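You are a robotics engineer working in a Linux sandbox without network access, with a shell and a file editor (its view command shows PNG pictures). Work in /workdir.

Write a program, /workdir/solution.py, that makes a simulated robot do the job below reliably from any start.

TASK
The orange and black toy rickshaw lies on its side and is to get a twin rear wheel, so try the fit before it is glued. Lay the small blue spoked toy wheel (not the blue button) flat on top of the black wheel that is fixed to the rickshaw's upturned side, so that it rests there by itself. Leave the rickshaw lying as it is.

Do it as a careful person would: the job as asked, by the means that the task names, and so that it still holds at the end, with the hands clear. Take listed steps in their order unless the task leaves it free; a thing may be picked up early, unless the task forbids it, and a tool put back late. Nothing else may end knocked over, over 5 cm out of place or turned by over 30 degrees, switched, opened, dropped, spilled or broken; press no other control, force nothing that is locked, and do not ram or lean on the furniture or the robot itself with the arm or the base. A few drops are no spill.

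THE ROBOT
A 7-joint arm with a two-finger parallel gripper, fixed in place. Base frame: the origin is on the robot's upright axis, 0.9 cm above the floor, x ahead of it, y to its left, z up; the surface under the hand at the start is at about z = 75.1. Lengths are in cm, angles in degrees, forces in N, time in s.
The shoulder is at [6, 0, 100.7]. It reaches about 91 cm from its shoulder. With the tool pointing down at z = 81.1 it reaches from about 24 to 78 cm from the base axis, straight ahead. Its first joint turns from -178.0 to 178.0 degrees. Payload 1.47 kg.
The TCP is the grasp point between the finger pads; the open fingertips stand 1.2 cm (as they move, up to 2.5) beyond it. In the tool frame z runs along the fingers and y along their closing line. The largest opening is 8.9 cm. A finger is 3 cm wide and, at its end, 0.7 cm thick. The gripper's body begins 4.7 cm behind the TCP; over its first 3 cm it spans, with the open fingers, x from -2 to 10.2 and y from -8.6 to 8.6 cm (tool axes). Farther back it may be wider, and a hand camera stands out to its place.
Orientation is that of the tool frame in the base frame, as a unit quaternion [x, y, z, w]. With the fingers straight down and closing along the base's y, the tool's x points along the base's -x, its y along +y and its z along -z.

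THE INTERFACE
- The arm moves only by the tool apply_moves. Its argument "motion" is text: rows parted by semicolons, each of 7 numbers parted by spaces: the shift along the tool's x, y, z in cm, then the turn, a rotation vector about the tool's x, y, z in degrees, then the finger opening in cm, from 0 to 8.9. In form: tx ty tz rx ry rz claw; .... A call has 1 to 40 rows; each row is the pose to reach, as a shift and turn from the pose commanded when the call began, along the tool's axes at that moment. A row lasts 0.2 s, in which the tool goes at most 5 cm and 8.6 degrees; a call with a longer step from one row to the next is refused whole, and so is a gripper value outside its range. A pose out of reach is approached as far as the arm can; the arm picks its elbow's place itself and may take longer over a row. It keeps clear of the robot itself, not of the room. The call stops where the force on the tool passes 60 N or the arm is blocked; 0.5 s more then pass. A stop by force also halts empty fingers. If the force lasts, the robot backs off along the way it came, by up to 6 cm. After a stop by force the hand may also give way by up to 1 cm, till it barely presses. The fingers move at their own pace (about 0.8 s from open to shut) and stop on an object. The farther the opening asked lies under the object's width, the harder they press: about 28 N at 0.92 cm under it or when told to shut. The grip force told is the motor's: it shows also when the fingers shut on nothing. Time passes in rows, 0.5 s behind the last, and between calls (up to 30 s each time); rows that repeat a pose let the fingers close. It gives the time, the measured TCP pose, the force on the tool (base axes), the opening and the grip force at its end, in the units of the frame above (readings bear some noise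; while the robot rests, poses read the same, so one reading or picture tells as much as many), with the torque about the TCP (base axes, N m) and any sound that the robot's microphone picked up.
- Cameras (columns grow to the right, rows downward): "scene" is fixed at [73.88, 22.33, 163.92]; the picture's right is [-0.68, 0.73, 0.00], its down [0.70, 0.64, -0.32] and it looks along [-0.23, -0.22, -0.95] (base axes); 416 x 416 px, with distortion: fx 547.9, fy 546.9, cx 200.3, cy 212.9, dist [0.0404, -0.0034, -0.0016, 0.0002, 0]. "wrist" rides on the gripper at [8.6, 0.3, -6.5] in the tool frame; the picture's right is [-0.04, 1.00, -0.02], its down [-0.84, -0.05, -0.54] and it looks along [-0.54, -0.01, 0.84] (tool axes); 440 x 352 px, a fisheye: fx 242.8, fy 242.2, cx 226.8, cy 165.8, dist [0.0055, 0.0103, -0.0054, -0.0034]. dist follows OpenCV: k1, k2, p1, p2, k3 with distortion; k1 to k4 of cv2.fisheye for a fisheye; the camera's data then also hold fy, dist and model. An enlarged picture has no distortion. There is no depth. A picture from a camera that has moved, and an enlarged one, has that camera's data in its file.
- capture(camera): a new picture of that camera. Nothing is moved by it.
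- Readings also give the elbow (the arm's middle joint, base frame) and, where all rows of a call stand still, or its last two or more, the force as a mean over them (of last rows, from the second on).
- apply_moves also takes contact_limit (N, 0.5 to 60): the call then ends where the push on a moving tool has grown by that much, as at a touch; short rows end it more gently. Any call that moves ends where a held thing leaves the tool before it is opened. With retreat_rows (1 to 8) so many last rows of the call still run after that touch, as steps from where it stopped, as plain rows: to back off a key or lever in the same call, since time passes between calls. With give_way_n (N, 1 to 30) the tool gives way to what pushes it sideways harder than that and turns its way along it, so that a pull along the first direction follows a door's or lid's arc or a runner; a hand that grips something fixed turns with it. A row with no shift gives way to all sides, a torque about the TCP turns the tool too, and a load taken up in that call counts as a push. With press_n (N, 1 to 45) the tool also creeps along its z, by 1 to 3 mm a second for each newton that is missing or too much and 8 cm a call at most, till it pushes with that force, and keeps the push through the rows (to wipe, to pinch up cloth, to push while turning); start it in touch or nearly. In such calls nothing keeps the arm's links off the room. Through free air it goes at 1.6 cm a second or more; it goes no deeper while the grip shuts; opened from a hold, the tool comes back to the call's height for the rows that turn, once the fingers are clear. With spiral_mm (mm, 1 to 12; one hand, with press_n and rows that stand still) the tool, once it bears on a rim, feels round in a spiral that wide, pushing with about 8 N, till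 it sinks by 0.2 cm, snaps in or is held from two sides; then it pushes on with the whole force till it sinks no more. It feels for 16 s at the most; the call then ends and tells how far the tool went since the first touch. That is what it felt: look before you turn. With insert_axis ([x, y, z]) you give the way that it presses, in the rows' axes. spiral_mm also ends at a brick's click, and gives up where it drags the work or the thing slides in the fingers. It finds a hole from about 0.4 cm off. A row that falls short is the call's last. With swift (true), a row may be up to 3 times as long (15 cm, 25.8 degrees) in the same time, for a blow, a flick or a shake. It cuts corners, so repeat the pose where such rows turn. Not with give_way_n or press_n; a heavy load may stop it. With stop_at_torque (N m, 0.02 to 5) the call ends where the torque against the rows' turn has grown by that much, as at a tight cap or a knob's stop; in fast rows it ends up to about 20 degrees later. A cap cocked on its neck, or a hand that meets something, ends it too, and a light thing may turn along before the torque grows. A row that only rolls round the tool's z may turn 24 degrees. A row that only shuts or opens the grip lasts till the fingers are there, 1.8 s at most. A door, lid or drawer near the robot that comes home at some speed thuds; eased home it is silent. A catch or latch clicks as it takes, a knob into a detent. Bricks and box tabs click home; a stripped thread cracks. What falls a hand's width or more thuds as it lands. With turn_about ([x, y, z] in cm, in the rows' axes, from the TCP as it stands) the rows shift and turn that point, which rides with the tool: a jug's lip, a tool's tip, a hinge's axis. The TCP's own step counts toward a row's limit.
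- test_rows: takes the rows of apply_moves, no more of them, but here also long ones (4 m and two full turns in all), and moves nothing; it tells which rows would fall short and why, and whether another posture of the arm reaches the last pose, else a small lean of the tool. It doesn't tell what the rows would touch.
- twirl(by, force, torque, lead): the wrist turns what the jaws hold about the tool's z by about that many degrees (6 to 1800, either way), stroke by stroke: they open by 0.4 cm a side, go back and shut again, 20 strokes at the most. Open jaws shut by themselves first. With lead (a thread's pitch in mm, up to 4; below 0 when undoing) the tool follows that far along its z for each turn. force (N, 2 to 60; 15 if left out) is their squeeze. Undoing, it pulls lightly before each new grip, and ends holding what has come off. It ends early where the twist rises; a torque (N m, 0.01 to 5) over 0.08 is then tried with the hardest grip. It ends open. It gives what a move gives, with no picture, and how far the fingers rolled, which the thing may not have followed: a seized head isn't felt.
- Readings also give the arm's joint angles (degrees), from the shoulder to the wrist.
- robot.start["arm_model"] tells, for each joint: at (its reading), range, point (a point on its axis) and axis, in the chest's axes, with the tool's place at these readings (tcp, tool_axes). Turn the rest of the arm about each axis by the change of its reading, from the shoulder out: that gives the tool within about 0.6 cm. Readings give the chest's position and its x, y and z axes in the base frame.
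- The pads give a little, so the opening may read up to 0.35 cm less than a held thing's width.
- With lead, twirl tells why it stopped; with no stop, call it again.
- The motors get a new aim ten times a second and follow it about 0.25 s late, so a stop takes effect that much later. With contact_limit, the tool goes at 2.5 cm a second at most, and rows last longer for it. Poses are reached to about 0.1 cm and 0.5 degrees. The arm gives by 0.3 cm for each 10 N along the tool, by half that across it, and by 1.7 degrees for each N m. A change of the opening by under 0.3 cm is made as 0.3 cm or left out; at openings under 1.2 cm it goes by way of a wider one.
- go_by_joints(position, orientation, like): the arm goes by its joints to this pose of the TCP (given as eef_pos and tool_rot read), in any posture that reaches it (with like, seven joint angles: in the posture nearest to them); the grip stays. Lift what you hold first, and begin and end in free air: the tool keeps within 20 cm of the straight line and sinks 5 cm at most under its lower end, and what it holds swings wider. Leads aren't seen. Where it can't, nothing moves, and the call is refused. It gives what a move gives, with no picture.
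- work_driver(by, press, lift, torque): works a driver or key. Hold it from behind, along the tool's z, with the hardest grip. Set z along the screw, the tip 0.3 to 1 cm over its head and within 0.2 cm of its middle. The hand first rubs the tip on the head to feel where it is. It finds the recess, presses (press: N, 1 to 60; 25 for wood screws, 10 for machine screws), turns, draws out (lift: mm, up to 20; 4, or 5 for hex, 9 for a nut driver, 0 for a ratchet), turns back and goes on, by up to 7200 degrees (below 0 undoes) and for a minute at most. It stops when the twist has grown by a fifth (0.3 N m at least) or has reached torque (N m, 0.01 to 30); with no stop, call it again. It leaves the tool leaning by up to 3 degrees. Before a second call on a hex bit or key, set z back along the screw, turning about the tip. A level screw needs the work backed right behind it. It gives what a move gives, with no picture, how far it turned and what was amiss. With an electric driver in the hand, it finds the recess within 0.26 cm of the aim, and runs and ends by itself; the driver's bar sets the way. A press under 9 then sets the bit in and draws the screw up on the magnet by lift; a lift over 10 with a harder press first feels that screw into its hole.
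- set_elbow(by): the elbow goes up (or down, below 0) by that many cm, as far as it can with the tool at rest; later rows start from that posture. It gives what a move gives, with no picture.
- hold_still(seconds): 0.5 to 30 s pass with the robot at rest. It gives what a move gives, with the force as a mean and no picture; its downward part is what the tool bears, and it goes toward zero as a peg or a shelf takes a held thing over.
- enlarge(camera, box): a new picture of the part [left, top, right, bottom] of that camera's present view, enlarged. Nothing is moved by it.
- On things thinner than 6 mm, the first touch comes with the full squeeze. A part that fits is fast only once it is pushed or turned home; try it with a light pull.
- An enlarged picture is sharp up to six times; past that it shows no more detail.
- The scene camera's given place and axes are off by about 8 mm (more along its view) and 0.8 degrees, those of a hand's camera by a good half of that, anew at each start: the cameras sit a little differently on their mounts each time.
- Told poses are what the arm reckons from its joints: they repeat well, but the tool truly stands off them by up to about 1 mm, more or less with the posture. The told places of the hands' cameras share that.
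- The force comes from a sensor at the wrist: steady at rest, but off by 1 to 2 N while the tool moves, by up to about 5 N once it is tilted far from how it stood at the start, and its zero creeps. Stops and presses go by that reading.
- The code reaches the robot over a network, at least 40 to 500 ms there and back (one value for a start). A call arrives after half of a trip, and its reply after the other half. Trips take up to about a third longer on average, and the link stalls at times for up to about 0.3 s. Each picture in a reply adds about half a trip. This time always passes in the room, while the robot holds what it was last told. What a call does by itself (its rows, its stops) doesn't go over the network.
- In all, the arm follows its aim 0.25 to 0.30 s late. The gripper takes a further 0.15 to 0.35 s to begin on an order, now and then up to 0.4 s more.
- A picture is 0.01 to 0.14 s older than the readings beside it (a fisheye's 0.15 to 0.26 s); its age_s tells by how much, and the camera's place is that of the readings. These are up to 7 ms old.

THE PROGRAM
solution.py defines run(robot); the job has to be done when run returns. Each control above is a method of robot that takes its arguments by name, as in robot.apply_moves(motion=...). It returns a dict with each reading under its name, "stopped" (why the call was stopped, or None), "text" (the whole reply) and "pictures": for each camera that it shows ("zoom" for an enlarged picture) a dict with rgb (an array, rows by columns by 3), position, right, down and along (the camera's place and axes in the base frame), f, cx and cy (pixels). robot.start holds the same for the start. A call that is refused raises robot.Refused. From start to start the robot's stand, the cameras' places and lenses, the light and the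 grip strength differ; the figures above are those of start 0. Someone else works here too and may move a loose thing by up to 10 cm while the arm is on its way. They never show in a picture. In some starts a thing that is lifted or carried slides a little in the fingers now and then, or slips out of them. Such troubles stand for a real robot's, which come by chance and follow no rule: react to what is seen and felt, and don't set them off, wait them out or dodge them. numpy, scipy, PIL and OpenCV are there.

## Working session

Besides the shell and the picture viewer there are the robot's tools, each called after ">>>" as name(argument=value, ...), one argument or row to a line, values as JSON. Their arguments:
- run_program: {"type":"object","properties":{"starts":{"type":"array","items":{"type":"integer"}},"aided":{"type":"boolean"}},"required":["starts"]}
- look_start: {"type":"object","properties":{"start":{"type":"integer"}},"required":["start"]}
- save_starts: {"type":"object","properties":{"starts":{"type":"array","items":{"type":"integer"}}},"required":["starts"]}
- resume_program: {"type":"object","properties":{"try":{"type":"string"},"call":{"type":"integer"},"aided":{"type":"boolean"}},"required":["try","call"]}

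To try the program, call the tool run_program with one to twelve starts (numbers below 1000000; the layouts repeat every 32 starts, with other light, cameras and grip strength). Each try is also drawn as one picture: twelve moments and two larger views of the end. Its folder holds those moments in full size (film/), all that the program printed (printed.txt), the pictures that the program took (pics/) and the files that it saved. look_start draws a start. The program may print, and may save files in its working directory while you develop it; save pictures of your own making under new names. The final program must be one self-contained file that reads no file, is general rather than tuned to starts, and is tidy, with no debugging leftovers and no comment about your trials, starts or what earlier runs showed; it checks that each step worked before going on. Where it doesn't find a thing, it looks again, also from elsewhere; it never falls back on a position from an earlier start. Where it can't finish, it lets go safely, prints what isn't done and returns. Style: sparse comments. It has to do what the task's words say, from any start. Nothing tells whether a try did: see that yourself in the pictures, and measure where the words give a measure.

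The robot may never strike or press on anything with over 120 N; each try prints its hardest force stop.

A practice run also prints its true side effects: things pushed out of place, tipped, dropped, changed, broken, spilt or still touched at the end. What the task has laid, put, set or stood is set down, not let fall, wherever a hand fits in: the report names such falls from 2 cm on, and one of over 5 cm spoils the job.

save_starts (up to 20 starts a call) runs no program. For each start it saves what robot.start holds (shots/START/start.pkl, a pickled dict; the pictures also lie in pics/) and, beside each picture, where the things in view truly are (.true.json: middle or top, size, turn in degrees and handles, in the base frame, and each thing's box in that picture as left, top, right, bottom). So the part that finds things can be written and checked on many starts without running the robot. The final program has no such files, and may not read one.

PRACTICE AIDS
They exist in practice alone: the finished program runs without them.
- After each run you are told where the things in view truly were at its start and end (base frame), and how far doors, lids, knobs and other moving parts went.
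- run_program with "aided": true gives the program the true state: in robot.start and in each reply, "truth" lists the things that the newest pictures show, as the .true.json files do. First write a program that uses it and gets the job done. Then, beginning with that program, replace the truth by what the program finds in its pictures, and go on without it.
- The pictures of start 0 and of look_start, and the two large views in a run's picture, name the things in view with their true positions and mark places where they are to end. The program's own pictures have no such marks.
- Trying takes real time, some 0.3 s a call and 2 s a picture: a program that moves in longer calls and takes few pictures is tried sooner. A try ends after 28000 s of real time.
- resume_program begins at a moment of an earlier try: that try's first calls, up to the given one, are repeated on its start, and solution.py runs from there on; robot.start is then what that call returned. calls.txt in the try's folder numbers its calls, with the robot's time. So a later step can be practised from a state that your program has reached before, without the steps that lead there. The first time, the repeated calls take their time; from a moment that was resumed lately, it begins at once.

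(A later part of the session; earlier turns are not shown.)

```bash
cd /workdir && sed -n 1,430p solution.py
```

```text
"""Lay the blue spoked toy wheel flat on the black wheel of the rickshaw that lies on its side."""
from functools import partial

import cv2
import numpy as np
from scipy import ndimage, signal
from scipy.optimize import least_squares
from scipy.spatial.transform import Rotation

UP = np.array([0.0, 0.0, 1.0])
SHOULDER = np.array([6.0, 0.0, 100.7])
ROUGH_TABLE = 76.0                # only aims the first looks; heights are measured
WHEEL_R, WHEEL_T = 0.85, 0.55
SPOKE_DEPTH = 0.33                # from above, the spokes show this far under the wheel's face
SPOKE_TOP = 0.18                  # aslant, in the fingers, they show this far over its centre
RICKSHAW_H = 5.0
TIP_Z, TIP_X = 2.55, 1.55         # corner of a nearly shut fingertip, tool frame
WIDE, OPEN, SHUT = 8.9, 2.7, 0.7
OFF_PAPER = 0.12                  # lift that keeps shutting fingers from rucking the newspaper
CARRY = 1.2                       # height at which the wheel crosses the free table


def unit(v):
    return v / np.linalg.norm(v, axis=-1, keepdims=True)


def turn(rotvec):
    return Rotation.from_rotvec(rotvec).as_matrix()


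def level_distance(a, b):
    return float(np.hypot(a[0] - b[0], a[1] - b[1]))


def at_height(place, z):
    return np.array([place[0], place[1], z])


class View:
    """A picture with its camera; shift and twist correct the told camera pose (base axes)."""

    def __init__(self, picture, shift=(0, 0, 0), twist=(0, 0, 0)):
        self.rgb = np.asarray(picture["rgb"], np.float32)
        self.pos = np.asarray(picture["position"], float) + shift
        self.axes = turn(twist) @ np.column_stack([picture[k] for k in ("right", "down", "along")])
        self.focal = np.array([picture["f"], picture.get("fy") or picture["f"]])
        self.middle = np.array([picture["cx"], picture["cy"]])
        self.size = np.array(self.rgb.shape[1::-1])
        self.model = picture.get("model")
        self.dist = np.asarray(picture["dist"], float) if self.model else None

    def project(self, points):
        c = (np.asarray(points, float) - self.pos) @ self.axes
        if self.model == "fisheye":
            r = np.maximum(np.hypot(c[..., :1], c[..., 1:2]), 1e-9)
            a = np.arctan2(r, c[..., 2:])
            bend = np.polyval([*self.dist[::-1], 1], np.minimum(a, 1.3) ** 2)
            return c[..., :2] / r * a * bend * self.focal + self.middle
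        xy = c[..., :2] / np.maximum(c[..., 2:], 1e-3)
        if self.model:
            r2 = np.minimum((xy ** 2).sum(-1, keepdims=True), 1.0)
            xy = xy * (1 + self.dist[0] * r2 + self.dist[1] * r2 ** 2)
        return xy * self.focal + self.middle

    def ray(self, pixels):
        xy = (np.asarray(pixels, float) - self.middle) / self.focal
        seen = r = np.maximum(np.linalg.norm(xy, axis=-1, keepdims=True), 1e-9)
        if self.model:
            terms = self.dist[:4] if self.model == "fisheye" else self.dist[:2]
            for _ in range(6):
                r = seen / np.polyval([*terms[::-1], 1], r ** 2)
        angle = r if self.model == "fisheye" else np.arctan(r)
        return np.concatenate([xy / seen * np.sin(angle), np.cos(angle)], -1) @ self.axes.T

    def on_level(self, pixels, z):
        d = self.ray(pixels)
        return self.pos + d * (z - self.pos[2]) / np.minimum(d[..., 2:], -1e-3)

    def plan(self, centre, half, step):
        """The level square round centre as seen from above, and the place of each of its pixels."""
        span = np.arange(-half, half + step / 2, step)
        x, y = np.meshgrid(span, span)
        places = centre + np.stack([x, y, 0 * x], -1)
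        pixels = self.project(places).astype(np.float32)
        stride = np.linalg.norm(np.diff(pixels[len(span) // 2], axis=0), axis=1).mean()
        source = cv2.GaussianBlur(self.rgb, (0, 0), max(0.3, 0.45 * stride))
        return cv2.remap(source, pixels, None, cv2.INTER_LINEAR, borderMode=cv2.BORDER_REPLICATE), places


def colour_cast(rgb):
    """The tint of the picture's bright, dull parts (table, paper)."""
    pixels = rgb[::3, ::3].reshape(-1, 3)
    top = pixels.max(1)
    dull = (pixels.min(1) > 0.55 * top) & (top < 250) & (top > 0.4 * np.percentile(top, 90))
    return np.median(pixels[dull] / pixels[dull].mean(1, keepdims=True), axis=0) if dull.mean() > 0.15 else 1.0


def balanced(rgb):
    return rgb / colour_cast(rgb)


def blueness(rgb):
    return np.log((rgb[..., 2] + 6) / (np.maximum(rgb[..., 0], rgb[..., 1]) + 6))


def blobs(mask, least):
    """The pixels (column, row) of each patch of the mask."""
    labels, _ = ndimage.label(mask, np.ones((3, 3)))
    for number, box in enumerate(ndimage.find_objects(labels), 1):
        rows, columns = np.nonzero(labels[box] == number)
        if len(rows) >= least:
            yield np.column_stack([columns + box[1].start, rows + box[0].start])


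def surroundings(shape, pixels, near, far):
    """Mask of what lies between near and far pixels from a patch."""
    outside = np.ones(shape[:2], np.uint8)
    outside[pixels[:, 1], pixels[:, 0]] = 0
    gap = cv2.distanceTransform(outside, cv2.DIST_L2, 3)
    return (gap > near) & (gap < max(far, near + 2))


def coloured_share(pixels):
    return np.mean(pixels.min(1) + 10 < 0.55 * (pixels.max(1) + 10))


def blue_spots(view, table):
    """Blue patches of about the wheel's size, as (score, place)."""
    rgb = balanced(view.rgb)
    blue = blueness(cv2.GaussianBlur(rgb, (0, 0), 0.8))
    found = []
    for pixels in blobs(blue > 0.17, 8):
        place = view.on_level(pixels.mean(0), table + WHEEL_T / 2)
        distance = np.linalg.norm(place - view.pos)
        narrow, wide = 4 * distance * np.sqrt(np.abs(np.linalg.eigvalsh(np.cov(view.ray(pixels).T))[1:]))
        strength = np.percentile(blue[pixels[:, 1], pixels[:, 0]], 75)
        if 1.0 < wide < 3.2 and narrow > 0.25 * wide and strength > 0.22:
            misfit = np.log(wide / (2 * WHEEL_R)) / 0.3
            clutter = coloured_share(rgb[surroundings(rgb.shape, pixels, 2, 2.5 * view.focal[0] / distance)])
            found.append((min(2 * strength, 1) / (1 + misfit ** 2) / (1 + 20 * clutter), place))
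    return found


def orange_mask(rgb):
    hue, saturation, value = cv2.split(cv2.cvtColor(cv2.GaussianBlur(rgb, (0, 0), 0.8), cv2.COLOR_RGB2HSV))
    return (hue > 19) & (hue < 40) & (saturation > 0.68) & (value > 40)


def orange_bodies(view, table):
    """Orange patches of about the rickshaw's size with black beside them, as (score, place)."""
    rgb = balanced(view.rgb)
    value = rgb.max(2)
    dark = value < 0.3 * np.percentile(value, 75)
    found = []
    for pixels in blobs(ndimage.binary_closing(orange_mask(rgb), iterations=2), 25):
        place = view.on_level(pixels.mean(0), table + 0.7 * RICKSHAW_H)
        scale = view.focal[0] / np.linalg.norm(place - view.pos)
        area = len(pixels) / scale ** 2
        if not 4 < area < 70:
            continue
        beside = surroundings(rgb.shape, pixels, 0.5 * scale, 3.0 * scale)
        black = dark[beside].sum() / scale ** 2
        if black > 3:
            found.append((min(area / 12, 1) * min(black / 12, 1) / (1 + 20 * coloured_share(rgb[beside])), place))
    return found


def spokes(view, centre, half, colour=None):
    """The best six-spoked wheel (black, blue or any) within half cm of centre and on its level: (score, place)."""
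    step, pad = 0.03, 25
    image, places = view.plan(centre, half + pad * step, step)
    places = places[pad:-pad, pad:-pad]
    image = cv2.GaussianBlur(image, (0, 0), 0.8).astype(float)
    tone = 5 * blueness(image) if colour == "blue" else np.sqrt(image.mean(2) + 2)
    span = np.arange(-pad, pad + 1) * step
    x, y = np.meshgrid(span, span)
    radius, angle = np.hypot(x, y), np.arctan2(y, x)
    ring = np.clip((0.15 - np.abs(radius - 0.37)) / 0.06, 0, 1)
    waves = []
    for sector in np.arange(6) * np.pi / 3:
        weight = ring * np.maximum(np.cos(angle - sector) - 0.7, 0)
        weight /= weight.sum()
        kernel = weight * np.exp(6j * angle)
        mean, square, wave = (signal.fftconvolve(a, k, "valid")
                              for a, k in ((tone, weight), (tone ** 2, weight), (tone, kernel)))
        waves.append((wave - mean * kernel.sum()) * np.sqrt(2 / (np.abs(square - mean ** 2) + 0.01)))
    whole = np.mean(waves, 0)
    strength = np.abs(whole)
    weakest = np.real(np.array(waves) * np.conj(whole)).min(0) / (strength + 1e-9)
    score = (strength + weakest) / 2 * (np.linalg.norm(places - centre, axis=-1) < half)
    tyre = np.abs(radius - 0.68) < 0.07
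    tyre = tyre / tyre.sum()
    if colour == "blue":
        score *= np.clip(signal.fftconvolve(blueness(image / colour_cast(view.rgb)), tyre, "valid") / 0.15, 0, 1)
    elif colour == "black":
        shade = signal.fftconvolve(image.mean(2), tyre, "valid") / (np.percentile(view.rgb, 85) + 1)
        score *= np.clip((0.6 - shade) / 0.15, 0, 1)
    best = np.unravel_index(score.argmax(), score.shape)
    weight = np.maximum(strength - 0.7 * strength[best], 0) + 1e-9
    weight *= np.linalg.norm(places - places[best], axis=-1) < 0.15
    return score[best], np.tensordot(weight, places, 2) / weight.sum()


AROUND = np.linspace(0, 2 * np.pi, 48, endpoint=False)
NORMALS = np.column_stack([np.cos(AROUND), np.sin(AROUND)])
TYRE = np.vstack([np.column_stack([WHEEL_R * r * NORMALS, np.full(len(NORMALS), WHEEL_T * z)])
                  for r, z in ((0.86, -0.5), (1.0, -0.28), (1.0, 0.28), (0.86, 0.5))])


def outline_of(view, centre, scale):
    """For each of NORMALS, the outermost pixel of a wheel that lies flat at centre."""
    pixels = view.project(centre + scale * TYRE)
    return pixels[(pixels @ NORMALS.T).argmax(0)]


def flat_blue_wheel(view, guess, scale, within, leeway):
    """Match a flat blue wheel's outline within so many cm of guess, its size free by leeway: (score, centre)."""
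    rgb = cv2.GaussianBlur(balanced(view.rgb), (0, 0), 1.3)
    blue = blueness(rgb)
    slope = np.stack(np.gradient(np.log(rgb[..., :2].mean(2) + 6) - 2 * blue)[::-1], -1)
    slope /= np.linalg.norm(slope, axis=-1, keepdims=True) + 0.04
    distance = np.linalg.norm(guess - view.pos)
    per_cm = view.focal[0] / distance
    grid = np.stack(np.meshgrid(*map(np.arange, view.size)), -1)
    weight = np.clip(cv2.blur(blue, (int(1.3 * per_cm),) * 2) / 0.15, 0, 1)
    weight *= np.linalg.norm(grid - view.project(guess), axis=-1) < within * per_cm
    shape = outline_of(view, guess, scale) - view.project(guess)
    pad = int(np.abs(shape).max() * np.exp(leeway)) + 2
    if pad > view.size.min():
        return 0.0, guess
    slope = np.pad(slope, ((pad, pad), (pad, pad), (0, 0)))
    best = (0.0, guess)
    for size in np.exp(np.arange(-leeway, leeway + 1e-6, 0.02)):
        score = weight * sum(slope[v:v + view.size[1], u:u + view.size[0]] @ normal for (u, v), normal
                             in zip(np.rint(size * shape).astype(int) + pad, NORMALS.astype(np.float32)))
        peak = np.unravel_index(score.argmax(), score.shape)
        if score[peak] / len(NORMALS) > best[0]:
            best = (score[peak] / len(NORMALS), view.pos + view.ray(grid[peak]) * distance / size)
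    score, centre = best

    lines = outline_of(view, centre, scale)[:, None] + np.arange(-4, 4.1, 0.25)[:, None] * NORMALS[:, None]
    profile = cv2.remap(rgb, lines.astype(np.float32), None, cv2.INTER_CUBIC, borderMode=cv2.BORDER_REPLICATE)
    change = np.gradient(ndimage.gaussian_filter1d(profile, 2, axis=1, mode="nearest"), axis=1)
    edge = lines[np.arange(len(lines)), (change @ [1, 1, -1.6]).argmax(1)]
    fit = least_squares(lambda at: ((outline_of(view, at, scale) - edge) * NORMALS).sum(1), centre, loss="cauchy")
    return score, fit.x


def tilted_blue_wheel(view, guess):
    """Centre and axle direction of a blue wheel that stands on its rim or leans, seen from above; else two Nones."""
    step = 0.04
    image, places = view.plan(guess, 5.5, step)
    for pixels in blobs(ndimage.binary_closing(blueness(balanced(image)) > 0.25, iterations=4), 200):
        middle, sides, angle = cv2.minAreaRect(pixels.astype(np.float32))
        whole = 4 < pixels.min() and pixels.max() < len(image) - 5
        if whole and 1.35 < step * max(sides) < 2.15 and step * min(sides) < 1.78:
            angle = np.radians(angle + 90 * (sides[0] > sides[1]))
            rise = (step * min(sides) - WHEEL_T) / (2 * WHEEL_R)
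            return places[int(middle[1]), int(middle[0])], np.array([np.cos(angle), np.sin(angle), rise])
    return None, None


def clutter_round(view, centre, half):
    """Points (100 to the cm2) on things round centre: small black patches count as low, the others as tall."""
    image, places = view.plan(centre, half, 0.1)
    image = balanced(image)
    value = image.max(2)
    shade = value / (np.percentile(value, 85) + 1)
    dark = ndimage.binary_dilation(shade < 0.28, iterations=3, mask=shade < 0.42)
    odd = (dark | (image.min(2) < 0.3 * value)) & (np.linalg.norm(places - centre, axis=-1) > 1.3 * WHEEL_R)
    points = [np.zeros((0, 3))]
    for pixels in blobs(ndimage.binary_opening(odd, np.ones((2, 2))), 70):
        patch = tuple(pixels.T[::-1])
        black = dark[patch].mean() > 0.7
        if len(pixels) > (800 if black else 330):
            points.append(places[patch] + (view.pos - places[patch]) * RICKSHAW_H / (view.pos[2] - centre[2]))
        elif black:
            points.append(places[patch])
    return np.concatenate(points)


def drift(before, after, centre):
    """How far what is round a wheel has shifted between two pictures: (correlation, shift)."""
    step, play = 0.05, 12
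    (old, places), (new, _) = before.plan(centre, 1.9, step), after.plan(centre, 1.9 + play * step, step)
    old, new = (cv2.GaussianBlur(np.log(image.mean(2) + 10), (0, 0), 1.5) for image in (old, new))
    beside = np.linalg.norm(places - centre, axis=-1) > 1.5 * WHEEL_R
    _, alike, _, pixel = cv2.minMaxLoc(cv2.matchTemplate(new, old, cv2.TM_CCOEFF_NORMED, mask=beside.astype(np.uint8)))
    return alike, at_height((np.array(pixel) - play) * step, 0)


def bearing(place):
    return np.degrees(np.arctan2(place[1] - SHOULDER[1], place[0] - SHOULDER[0]))


def attitude(heading, lean, swing=0.0):
    """Fingers down with their tips leaning towards heading; the camera is on that side, or swung round from it."""
    return Rotation.from_euler("ZYZ", [heading, -lean, swing], degrees=True).as_matrix() @ np.diag([1.0, -1.0, -1.0])


def fingertips(rotation, opening):
    """The outer corners of the fingertips from the TCP, base axes."""
    return np.array([(x, y * (opening / 2 + 0.7), TIP_Z) for x in (-TIP_X, TIP_X) for y in (-1, 1)]) @ rotation.T


def seat(lean):
    """Where the wheel's centre belongs in the tool frame while it and the fingertips stand on one level."""
    a = np.radians(lean)
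    inset = np.clip(0.08 / max(np.tan(a), 1e-3), 0.42, 1.2)
    return np.array([-TIP_X, 0, TIP_Z]) + attitude(0, lean).T @ [inset, 0, WHEEL_T / 2]


class Setback(Exception):
    """A step did not work; the job can be taken up again."""


class Stuck(Exception):
    """The job can't be finished."""


class Arm:
    def __init__(self, robot):
        self.robot = robot
        self.grip = min(robot.start["gripper_width"], WIDE)
        self.mount = np.zeros(6)   # shift and twist of the wrist camera off its told pose, tool frame
        self.note(robot.start)
        self.lens = View(robot.start["pictures"]["wrist"])
        self.eye = self.rot.T @ (self.lens.pos - self.pos)
        self.eye_axes = self.rot.T @ self.lens.axes

    def note(self, reply):
        self.pos = np.array(reply["eef_pos"], float)
        self.rot = Rotation.from_quat(reply["tool_rot"]).as_matrix()
        self.width = reply["gripper_width"]
        self.push = reply["ft_force"][2]
        return reply["stopped"]

    def rows(self, position, rotation=None, stride=3.5, rest=1):
        shift = self.rot.T @ (position - self.pos)
        twist = np.zeros(3) if rotation is None else Rotation.from_matrix(self.rot.T @ rotation).as_rotvec(degrees=True)
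        count = int(np.clip(np.ceil(max(np.linalg.norm(shift) / stride, np.linalg.norm(twist) / 8)), 1, 37))
        shares = [*((np.arange(count) + 0.5) / count), *[1] * (1 + rest)]
        return "; ".join(" ".join(f"{v:.3f}" for v in (*(s * shift), *(s * twist), self.grip)) for s in shares)

    def reaches(self, position, rotation):
        return "fall short" not in self.robot.test_rows(motion=self.rows(position, rotation, rest=0))["text"]

    def move(self, position, rotation=None, stride=3.5):
        """Tells whether the tool got there."""
        stopped = self.note(self.robot.apply_moves(motion=self.rows(position, rotation, stride)))
        return not stopped and np.linalg.norm(self.pos - position) < 1.0

    def rise_to(self, z, stride=2.0):
        if self.pos[2] < z - 0.3:
            self.move(np.array([*self.pos[:2], z]), stride=stride)

    def swing(self, position, rotation):
        """Go by the joints, into the posture with the elbow up and the wrist unwound."""
        self.note(self.robot.go_by_joints(position=position.tolist(),
                                          orientation=Rotation.from_matrix(rotation).as_quat().tolist(),
                                          like=[float(bearing(position)), 0, 0, 120, 0, 30, 0]))

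    def feel_down(self, goal, limit, stride):
        """Sink towards goal; tells whether something was touched. Noise can stop the hand, so a touch must repeat."""
        last, width = np.inf, self.width
        while self.note(self.robot.apply_moves(motion=self.rows(goal, stride=stride), contact_limit=limit)):
            if self.width < width - 0.38:
                break
            if last - self.pos[2] < 0.1:
                return True
            last = self.pos[2]
            goal = at_height(goal, min(goal[2], last - 0.3))
        return False

        self.grip = opening
        self.note(self.robot.apply_moves(motion=self.rows(self.pos, rest=2)))

    def corrected(self, picture):
        return View(picture, self.rot @ self.mount[:3], self.rot @ self.mount[3:])

    def wide_view(self):
        return self.corrected(self.robot.capture(camera="wrist")["pictures"]["wrist"])

    def views(self):
        return self.wide_view(), View(self.robot.capture(camera="scene")["pictures"]["scene"])

    def close_up(self, place, half):
        """An enlarged wrist picture of what lies within half cm of place."""
        lens = self.lens
        lens.pos, lens.axes = self.pos + self.rot @ self.eye, self.rot @ self.eye_axes
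        reach = int(np.clip(half * lens.focal[0] / np.linalg.norm(place - lens.pos), 37, 110))
        u, v = np.clip(lens.project(place), reach, lens.size - reach).astype(int).tolist()
        reply = self.robot.enlarge(camera="wrist", box=[u - reach, v - reach, u + reach, v + reach])
        return self.corrected(reply["pictures"]["zoom"])

    def told(self, view, point):
        """The sight line to a point as the uncorrected camera gives it."""
        return self.rot, view.pos - self.rot @ self.mount[:3], turn(-self.rot @ self.mount[3:]) @ (point - view.pos)

    def crossing(self, sights):
        """The point nearest to all the sight lines, and how far the worst one misses it."""
        origins = np.array([pos + rot @ self.mount[:3] for rot, pos, _ in sights])
        lines = [turn(rot @ self.mount[3:]) @ unit(line) for rot, _, line in sights]
        across = np.array([np.eye(3) - np.outer(line, line) for line in lines])
        point = np.linalg.lstsq(across.sum(0), np.einsum("nij,nj->i", across, origins), rcond=None)[0]
        return point, np.linalg.norm(np.einsum("nij,nj->ni", across, point - origins), axis=1).max()


class Job:
    def __init__(self, robot):
        self.arm = Arm(robot)
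        self.table = ROUGH_TABLE
        self.calibrated = False
        self.scale = 1.0           # the blue wheel's size against WHEEL_R
        self.blue = None           # centre of the blue wheel, where last seen lying
        self.black = None          # middle of the black wheel's upper face
        self.held = None           # centre of the gripped wheel, tool frame
        self.gripped = None        # the same as it was when the fingers shut
        self.home = None           # where the blue wheel first lay
        self.last_look = None      # pose and picture of the black wheel just before laying
        self.blue_sights, self.black_sights = [], []
        self.axle = None           # direction of the blue wheel's axle while it does not lie flat
        self.clutter = np.zeros((0, 3))
        self.blocked = []          # swings at which the fingers did not get down beside it
        self.lean = 0.0
        wrist, scene = (View(robot.start["pictures"][name]) for name in ("wrist", "scene"))
        hints = self.hints(orange_bodies, (wrist, scene), 0.3) or self.hints(blue_spots, (wrist, scene), 0.3)
        self.ahead = bearing(hints[0] if hints else scene.on_level(scene.middle, self.table))
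```

```bash
cd /workdir && sed -n 430,860p solution.py
```

```text
    # Finding things

    def hints(self, finder, views, least):
        found = sorted((hint for view in views for hint in finder(view, self.table)), key=lambda hint: -hint[0])
        return [place for score, place in found if score > least and 15 < level_distance(place, SHOULDER) < 93]

    def survey(self, swing=0):
        heading = self.ahead + swing
        self.arm.rise_to(self.table + 14)
        position = SHOULDER + 50 * attitude(heading, 0)[:, 0]
        self.arm.swing(at_height(position, self.table + 26), attitude(heading, 48))

    def search(self, finder, inspect, name):
        """Inspect the likeliest places, as seen from here and then from other standpoints."""
        tried = []
        standpoints = [lambda: None, *(partial(self.survey, swing) for swing in (0, 35, -35))]
        if self.black is not None:
            standpoints.insert(2, partial(self.look_down_on, self.black, 26))
        for least in (0.3, 0.04):
            for go in standpoints:
                go()
                for _ in range(3):
                    fresh = [place for place in self.hints(finder, self.arm.views(), least)
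                             if sum(level_distance(place, old) < 2.5 for old in tried) < 2]
                    if not fresh:
                        break
                    tried.append(fresh[0])
                    if inspect(fresh[0]):
                        return
        raise Stuck(f"{name} was not found")

    def look_down_on(self, place, height, side=0.0):
        """Bring the wrist camera that high over a place."""
        arm = self.arm
        lean = np.interp(level_distance(place, SHOULDER), [25, 45, 75, 90], [12, 20, 28, 45])
        rotation = attitude(bearing(place), lean)
        position = place + height * UP + side * rotation[:, 1] - rotation @ arm.eye
        arm.rise_to(min(position[2], self.table + 10))
        arm.grip = WIDE
        arm.move(position, rotation)

    def cross_spokes(self, guess, within, colour):
        """Sight a wheel's spokes from two sides; gives the middle of its upper face (or None) and the sight lines."""
        arm, sights = self.arm, []
        for side in (-4.5, 4.5, 0):
            self.look_down_on(guess, 19, side)
            view = arm.close_up(guess, within + 0.9)
            score, point = spokes(view, guess, within, colour)
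            if score > 0.45:
                sights.append(arm.told(view, point))
            if len(sights) == 2:
                point, miss = arm.crossing(sights)
                return (point + SPOKE_DEPTH * UP if miss < 0.15 else None), sights
        return None, sights

    def on_top(self, face):
        return 0.5 * RICKSHAW_H < face[2] - self.table < 1.8 * RICKSHAW_H

    def inspect_rickshaw(self, place):
        place = at_height(place, self.table + RICKSHAW_H - SPOKE_DEPTH)
        self.look_down_on(place, 22)
        view = self.arm.close_up(place, 7.5)
        rows, columns = np.nonzero(ndimage.binary_opening(orange_mask(balanced(view.rgb)), iterations=3))
        if len(rows) < 500:
            return False
        score, guess = spokes(view, view.on_level([np.median(columns), np.median(rows)], place[2]), 7.5, "black")
        if score < 0.5:
            return False
        face, sights = self.cross_spokes(guess, 1.6, "black")
        if face is None or not self.on_top(face):
            return False
        self.black, self.black_sights, self.ahead = face, sights, bearing(face)
        return True

    def inspect_blue(self, place):
        for _ in range(2):
            self.look_down_on(place, 21)
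            view = self.arm.close_up(place, 6)
            score, centre = flat_blue_wheel(view, place, self.scale, 5, 0.32)
            spoked = max(spokes(view, centre + nearer * (view.pos - centre), 0.3, "blue")[0] for nearer in (0, 0.13))
            self.axle = None
            if score < 0.5 or spoked < 0.45:
                centre, self.axle = tilted_blue_wheel(view, at_height(place, self.table + WHEEL_R))
                if centre is None or not self.calibrated:
                    return False
            if level_distance(centre, place) < 1.2:
                break
            place = centre
        if self.calibrated and self.axle is None:
            face, _ = self.cross_spokes(centre, 1.8, "blue")
            raised = face is not None and face[2] > self.table + WHEEL_T + 0.45
            centre = view.on_level(view.project(centre), (face[2] if raised else self.table + WHEEL_T) - WHEEL_T / 2)
        self.blue, self.clutter = centre, clutter_round(view, centre, 5.5)
        return True

    def find_black(self):
        self.search(orange_bodies, self.inspect_rickshaw, "the rickshaw's black wheel")

    def find_blue(self):
        if self.blue is None or not self.inspect_blue(self.blue):
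            self.search(blue_spots, self.inspect_blue, "the blue spoked wheel")

    def sight_blue(self, within):
        """Look again at the lying blue wheel; gives its place on its level."""
        view = self.arm.close_up(self.blue, within + 1.1)
        score, centre = flat_blue_wheel(view, self.blue, self.scale, within, 0.04)
        if score < 0.55:
            raise Setback("the blue wheel is no longer where it was seen")
        self.blue_sights.append(self.arm.told(view, centre))
        return view.on_level(view.project(centre), self.blue[2])

    # Learning where the wrist camera truly sits

    def fit_mount(self, height=None):
        """Fit the camera's mounting and the blue wheel's place to its sightings, and to its felt height if known."""
        def error(x):
            parts = [x[:3] / 0.4, x[3:6] / 0.008, [(x[6] - 1) / 0.06, 0 if height is None else (x[9] - height) / 0.03]]
            for rot, pos, line in self.blue_sights:
                line = x[6] * turn(rot @ x[3:6]) @ line
                miss = pos + rot @ x[:3] + line - x[7:]
                parts.append((miss - 0.88 * (miss @ unit(line)) * unit(line)) / 0.04)
            return np.concatenate(parts)

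        fit = least_squares(error, [0, 0, 0, 0, 0, 0, 1, *self.blue], loss="soft_l1", f_scale=1.5)
        if np.abs(fit.fun[-3 * len(self.blue_sights):]).max() > 6:
            raise Setback("the views of the blue wheel disagree")
        self.arm.mount, self.scale, self.blue = fit.x[:6], fit.x[6], fit.x[7:]
        self.table = self.blue[2] - WHEEL_T / 2
        self.black = self.arm.crossing(self.black_sights)[0] + SPOKE_DEPTH * UP

    def calibrate(self):
        self.blue_sights = []
        for swing, lean, back in ((0, 20, 7), (65, self.lean, 0), (-65, self.lean, 0), (0, self.lean, -1)):
            heading = bearing(self.blue) + swing
            self.arm.move(self.blue + 8.5 * UP - back * attitude(heading, 0)[:, 0], attitude(heading, lean))
            self.sight_blue(2.5)
        self.fit_mount()

    # Taking the wheel

    def least_lean(self, place, swing=0.0, least=0.0):
        """The least lean at which the fingertips reach a place with some room to spare."""
        beyond = place + 1.0 * attitude(bearing(place), 0)[:, 0] + 3 * UP
        for lean in np.arange(max(least, 2 * (level_distance(place, SHOULDER) - 71)), 46, 2.0):
            rotation = attitude(bearing(place), lean, swing)
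            if self.arm.reaches(beyond - rotation @ seat(lean), rotation):
                return lean
        raise Stuck("a wheel is out of reach")

    def crowding(self, swing, front):
        """The clutter (cm2) in the way of open fingers whose front edge stands that far past the wheel's centre."""
        x, y, z = ((self.clutter - self.blue) @ attitude(bearing(self.blue), 0, swing)).T
        return np.sum((np.abs(x - front + TIP_X) < TIP_X + 0.3) & (np.abs(y) < 2.2 + 0.26 * z)) / 100

    def pull_clear(self):
        """Take the wheel by the fingers' front edge and set it down farther from what is next to it."""
        def cost(swing):
            margins = sum(self.crowding(swing, front) for front in (0.8, 1.2, -1.5, -4.5))
            failures = sum(abs(swing - old) < 30 for old in self.blocked)
            return self.crowding(swing, 0.45) + 0.1 * margins + abs(swing) / 500 + 0.5 * failures

        arm = self.arm
        swing = min(range(-100, 101, 10), key=cost)
        forward = attitude(bearing(self.blue), 0, swing)[:, 0]
        rotation = attitude(bearing(self.blue), self.least_lean(self.blue - 2 * forward, swing), swing)
        target = at_height(self.blue - rotation @ [TIP_X - 0.45, 0, TIP_Z],
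                           self.table - fingertips(rotation, OPEN)[:, 2].min())
        arm.grip = OPEN
        arm.move(target - 2 * forward + 6.5 * UP, rotation)
        if not arm.feel_down(target + 2 * UP, 2.0, 0.3):
            arm.feel_down(target - 0.8 * UP, 2.0, 0.12)
        if arm.pos[2] > target[2] + 0.35:
            self.blocked.append(swing)
            raise Setback("the fingers did not come down beside the wheel")
        flat = self.axle is None
        arm.move(arm.pos + (OFF_PAPER if flat else 0.5) * UP)
        spot = arm.pos - 5 * forward
        arm.set_grip(SHUT if flat else 0.0)
        arm.move(arm.pos + CARRY * (UP - 0.6 * forward), stride=0.4)
        arm.move(spot + CARRY * UP, stride=0.8)
        arm.feel_down(spot + 0.1 * UP, 2.0, 0.12)
        arm.set_grip(OPEN)
        self.blue, self.blocked = self.blue - 5 * forward, []

    def topple(self):
        """Tip a wheel that stands on its rim over onto its face."""
        arm, centre = self.arm, self.blue
        axle = at_height(self.axle, 0)
        axle *= 1 if axle @ (self.home - centre) > 0 else -1
        swing = (np.degrees(np.arctan2(axle[1], axle[0])) - bearing(centre)) % 180 - 90
        rotation = attitude(bearing(centre), self.least_lean(centre - 2 * axle + 3 * UP, swing), swing)
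        tips = fingertips(rotation, 0.0)
        run_up = ((tips - tips.mean(0)) @ axle).max() + 0.9
        start = at_height(centre - tips.mean(0) - run_up * axle, self.table + 0.7 - tips[:, 2].min())
        arm.grip = 0.0
        arm.move(start + 6 * UP, rotation)
        if not arm.feel_down(start, 2.0, 0.3):
            arm.move(arm.pos + 1.3 * axle, stride=0.2)
        self.blue = at_height(centre + 1.2 * axle, self.table + WHEEL_T / 2)

    def raised(self):
        return self.axle is None and self.blue[2] > self.table + WHEEL_T

    def cramped(self):
        if self.axle is None:
            return self.crowding(0, TIP_X - seat(self.lean)[0] + 0.2) > 0.1
        x, y, z = (self.clutter - self.blue).T
        return self.axle[2] > 0.25 or np.sum(np.hypot(x, y) < 2.9 + 0.26 * z) > 10

    def make_room(self):
        """Get a wheel that has fallen to lie flat, with room for the fingers."""
        for _ in range(5):
            if (self.blocked or self.cramped()) and not self.raised():
                self.pull_clear()
            elif self.axle is not None:
                self.topple()
            else:
                return
            self.find_blue()
        raise Setback("the blue wheel does not lie free")

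    def pick(self):
        """Take the wheel with the hand leaning as it must over the black wheel, so that the wheel stays level."""
        arm, raised = self.arm, self.raised()
        leeway = 0.3 if self.calibrated else 2.2
        self.lean = self.least_lean(self.blue + 2 * UP, least=self.lean)
        rotation, spot = attitude(bearing(self.blue), self.lean), seat(self.lean)
        arm.grip = OPEN
        arm.move(at_height(self.blue, max(self.table + 6.5, self.blue[2] + 2)) - rotation @ spot, rotation)
        if not len(self.clutter):
            self.blue = self.sight_blue(1.2)
        for _ in range(3):
            target = self.blue - arm.rot @ spot
            arm.move(at_height(target, arm.pos[2]), stride=1.5)
            touched = arm.pos[2] > target[2] + 2.5 and arm.feel_down(target + 1.5 * UP, 2.0, 0.3)
            touched = touched or arm.feel_down(target - (0.05 if raised else leeway + 0.7) * UP, 2.0, 0.12)
            off = self.blue - arm.pos - arm.rot @ spot
            if not (touched or raised) or abs(off[2]) > leeway:
                self.blocked.append(0)
                raise Setback("the fingers did not come down beside the wheel")
            if not self.calibrated:
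                self.fit_mount(self.blue[2] - off[2])
            off = arm.rot.T @ (self.blue - arm.pos) - spot
            if abs(off[0]) < 0.14 and abs(off[1]) < 0.3:
                break
            arm.move(arm.pos + 0.8 * UP, stride=0.5)
        if level_distance(self.blue, self.home) > 5 and touched:
            arm.move(arm.pos + OFF_PAPER * UP)
        arm.set_grip(SHUT)
        if abs(arm.width - 2 * WHEEL_R * self.scale) > 0.35:
            arm.set_grip(OPEN)
            raise Setback("the fingers did not take the wheel")
        self.held = self.gripped = arm.rot.T @ (self.blue - arm.pos) * [1, 0, 1]
        self.calibrated, self.blocked = True, []
        arm.move(arm.pos + CARRY * UP, stride=0.5)
        self.feel_held()

    # Carrying and laying

    def feel_held(self):
        if self.arm.width < 2 * WHEEL_R * self.scale - 0.38:
            self.held, self.blue = None, at_height(self.arm.pos, self.table + RICKSHAW_H / 2)
            self.arm.note(self.arm.robot.hold_still(seconds=2))
            raise Setback("the wheel has left the fingers")

    def see_held(self):
        """Measure how the wheel sits in the fingers; gives its centre in the base frame."""
        arm = self.arm
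        self.feel_held()
        first = arm.pos + arm.rot @ self.gripped
        view = arm.close_up(first, 2.0)
        score, hub = spokes(view, first + SPOKE_TOP * UP, 0.6)
        centre = hub - SPOKE_TOP * UP
        if score < 0.4:
            score, centre = flat_blue_wheel(view, first, self.scale, 0.8, 0.0)
        if score < 0.35:
            raise Setback("the wheel does not sit flat in the fingers")
        # One view gives a line; of the points on it, the one nearest to a plain sag is taken.
        options = view.on_level(view.project(centre), first[2] - np.linspace(0, 0.3, 16)[:, None])
        centre = min(options, key=lambda point: level_distance(point, first))
        self.held = arm.rot.T @ (centre - arm.pos)
        return centre

    def carry(self, place, stride=1.2):
        rotation = attitude(bearing(place), self.lean)
        arrived = self.arm.move(place - rotation @ self.held, rotation, stride)
        self.feel_held()
        if not arrived:
            raise Setback("the hand did not get where it was sent")

    def lift_to(self, z):
        self.arm.rise_to(z - (self.arm.rot @ self.held)[2], 1.0)
        self.feel_held()

    def skim(self, place):
        """Carry the wheel low towards a place, the last stretch only if it looks free."""
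        way = unit(place - self.blue - CARRY * UP)
        if level_distance(place, self.blue) > 10:
            self.carry(place - 8 * way)
            if len(clutter_round(self.arm.wide_view(), at_height(place + way / 2, self.table), 3.5)) > 300:
                return
        self.carry(place)

    def approach(self):
        """Carry the wheel low up to the rickshaw, raise it and sight the black wheel from right above."""
        arm = self.arm
        if not self.on_top(self.black):
            self.black = None
            raise Setback("that black wheel is not the one on the rickshaw")
        eye = attitude(0, self.lean) @ (arm.eye - self.held)
        back = np.clip(eye[0] - (eye[2] + 1.5) * np.tan(np.radians(max(15 - self.lean, 0))), 6, 7)
        axes = attitude(bearing(self.black), 0)
        station = self.black + 1.5 * UP - back * axes[:, 0]
        ahead, aside, _ = (station - self.blue) @ axes
        if not len(self.clutter) and ahead > 0 and abs(aside) < 14:
            self.skim(at_height(station, self.blue[2] + CARRY))
        self.lift_to(station[2])
        self.carry(station)
        view = arm.close_up(self.black, 2.3)
        score, point = spokes(view, self.black - SPOKE_DEPTH * UP, 1.2, "black")
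        if score < 0.5:
            self.black = None
            raise Setback("the black wheel is no longer where it was seen")
        self.black = point + SPOKE_DEPTH * UP
        self.last_look = arm.pos, arm.rot, view

    def lay(self):
        arm = self.arm
        goal = self.black + WHEEL_T / 2 * UP
        self.carry(goal + UP)
        for _ in range(3):
            off = goal - self.see_held()
            for _ in range(4):
                arm.move(arm.pos + off + 0.6 * UP, stride=0.4)
                off = goal - self.see_held()
                if np.hypot(*off[:2]) < 0.09:
                    break
            free = arm.push
            touched = arm.feel_down(arm.pos + (off[2] - 0.45) * UP, 1.5, 0.04)
            off = goal - self.see_held()
            if touched and np.hypot(*off[:2]) < 0.2 and abs(off[2]) < 0.35:
                break
            arm.move(arm.pos + 0.7 * UP, stride=0.3)
        else:
            self.black = None
            raise Setback("the wheel did not come to bear on the black wheel")
        # A pressed rickshaw rocks up against the fingers, which would drag it as they open.
        arm.move(arm.pos + 0.13 * UP)
        arm.set_grip(OPEN)
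        self.held, self.blue = None, goal
        arm.move(arm.pos + 2.5 * UP, stride=0.6)

    def in_place(self):
        goal = self.black + WHEEL_T / 2 * UP
        return level_distance(self.blue, goal) < 0.35 and abs(self.blue[2] - goal[2]) < 0.4

    def check(self):
        """The rickshaw must look as it did before laying, with the blue wheel flat over the black one."""
        (position, rotation, before), self.last_look = self.last_look, None
        self.arm.move(position + UP, rotation, 1.5)
        self.arm.move(position, stride=1.0)
        alike, shift = drift(before, self.arm.close_up(self.black, 2.3), self.black)
        self.black = self.black + shift
        face, _ = self.cross_spokes(self.blue, 1.2, "blue")
        if face is None:
            raise Setback("the blue wheel has not stayed on the black one")
        self.blue = face - WHEEL_T / 2 * UP
        if alike < 0.6 or not self.in_place():
            raise Setback("the blue wheel does not lie squarely on the black one")

    def put_back(self):
        """Set a wheel that is still held down on the table."""
        arm = self.arm
        if self.held is None:
            return
        try:
            if level_distance(arm.pos + arm.rot @ self.held, self.home) > 2:
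                self.lift_to(self.table + RICKSHAW_H + 1.5)
                self.carry(at_height(self.home, self.table + RICKSHAW_H + 1.5))
            arm.feel_down(at_height(arm.pos, self.table - 0.3 - (arm.rot @ self.held)[2]), 2.0, 0.2)
        except Setback:
            if self.held is not None:
                raise Stuck("the hand is blocked with the wheel in it")
        arm.set_grip(OPEN)
        self.held = self.blue = None
        arm.move(arm.pos + 3 * UP, stride=1.0)

    def attempt(self):
        if self.black is None:
            self.find_black()
        self.lean = self.least_lean(self.black, least=4.0)
        self.find_blue()
        if not self.calibrated:
            self.home = self.blue
            self.calibrate()
        else:
            self.make_room()
        if not (self.last_look and self.in_place()):
            self.pick()
            self.approach()
            self.lay()
        self.check()

    def do(self):
        self.survey()
        for _ in range(10):
            try:
                return self.attempt()
            except Setback as setback:
                print(f"Trying again: {setback}.")
                self.put_back()
        raise Stuck("too many tries failed")


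def run(robot):
    job = Job(robot)
    try:
        job.do()
        print("Done: the blue wheel rests on the rickshaw's black wheel.")
    except (Stuck, robot.Refused) as reason:
        print(f"Not done: the blue wheel is not laid on the black wheel ({reason}).")
    try:
        job.put_back()
        job.arm.rise_to(job.table + 18)
    except (Stuck, robot.Refused) as reason:
        print(f"The hand could not be taken clear ({reason}).")
```

View /workdir/pics/m.png

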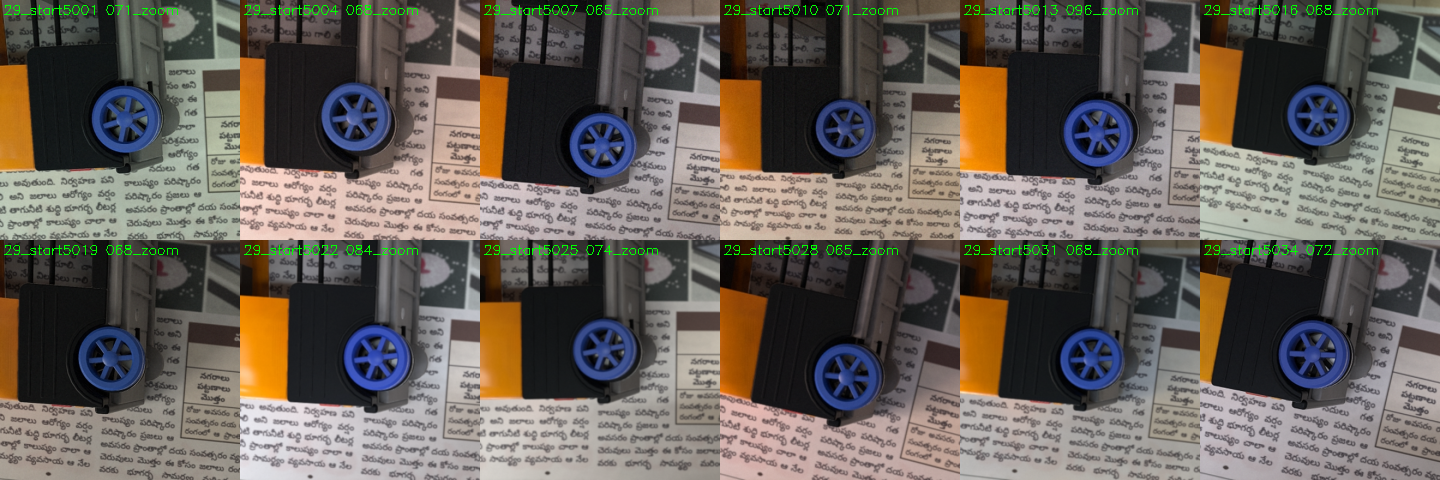

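```bash
cd /workdir && for d in runs/029_*; do echo "== $d"; cat $d/printed.txt; done; ls runs/029_start5013; cat runs/029_start5013/calls.txt | cut -c1-160 | sed -n 1,140p
```

```text
== runs/029_start5001
Done: the blue wheel rests on the rickshaw's black wheel.
== runs/029_start5004
Done: the blue wheel rests on the rickshaw's black wheel.
== runs/029_start5007
Done: the blue wheel rests on the rickshaw's black wheel.
== runs/029_start5010
Done: the blue wheel rests on the rickshaw's black wheel.
== runs/029_start5013
Trying again: the wheel has left the fingers.
Done: the blue wheel rests on the rickshaw's black wheel.
== runs/029_start5016
Done: the blue wheel rests on the rickshaw's black wheel.
== runs/029_start5019
Done: the blue wheel rests on the rickshaw's black wheel.
== runs/029_start5022
Done: the blue wheel rests on the rickshaw's black wheel.
== runs/029_start5025
Done: the blue wheel rests on the rickshaw's black wheel.
== runs/029_start5028
Done: the blue wheel rests on the rickshaw's black wheel.
== runs/029_start5031
Done: the blue wheel rests on the rickshaw's black wheel.
== runs/029_start5034
Done: the blue wheel rests on the rickshaw's black wheel.
calls.txt
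film
film.png
pics
printed.txt
solution.py
1 3.3 s go_by_joints
2 3.3 s capture
3 3.4 s capture
4 5.9 s apply_moves
5 6.0 s enlarge
6 7.8 s apply_moves
7 7.8 s enlarge
8 9.5 s apply_moves
9 9.6 s enlarge
10 9.7 s test_rows
11 9.7 s capture
12 9.8 s capture
13 12.9 s apply_moves
14 13.0 s enlarge
15 14.6 s apply_moves
16 14.6 s enlarge
17 17.5 s apply_moves
18 17.6 s enlarge
19 22.1 s apply_moves
20 22.1 s enlarge
21 25.1 s apply_moves
22 25.1 s enlarge
23 25.2 s test_rows
24 26.5 s apply_moves
25 26.5 s enlarge
26 27.8 s apply_moves
27 32.1 s apply_moves
28 36.1 s apply_moves
29 37.2 s apply_moves
30 39.1 s apply_moves
31 40.7 s apply_moves
32 43.1 s apply_moves
33 45.7 s hold_still
34 45.7 s test_rows
35 45.8 s test_rows
36 47.6 s apply_moves
37 49.3 s apply_moves
38 49.3 s enlarge
39 50.7 s apply_moves
40 50.8 s enlarge
41 52.4 s apply_moves
42 52.5 s enlarge
43 54.1 s apply_moves
44 54.2 s enlarge
45 54.3 s test_rows
46 56.0 s apply_moves
47 56.0 s enlarge
48 57.3 s apply_moves
49 61.5 s apply_moves
50 65.2 s apply_moves
51 66.3 s apply_moves
52 67.6 s apply_moves
53 69.6 s apply_moves
54 71.2 s apply_moves
55 73.4 s apply_moves
56 73.5 s capture
57 76.0 s apply_moves
58 78.2 s apply_moves
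59 79.4 s apply_moves
60 79.5 s enlarge
61 81.8 s apply_moves
62 81.8 s enlarge
63 83.1 s apply_moves
64 83.2 s enlarge
65 84.5 s apply_moves
66 84.5 s enlarge
67 89.8 s apply_moves
68 91.6 s apply_moves
69 91.6 s enlarge
70 92.9 s apply_moves
71 94.7 s apply_moves
72 96.8 s apply_moves
73 98.8 s apply_moves
74 100.2 s apply_moves
75 100.3 s enlarge
76 101.6 s apply_moves
77 103.2 s apply_moves
78 103.2 s enlarge
79 104.9 s apply_moves
80 105.0 s enlarge
81 106.5 s apply_moves
```

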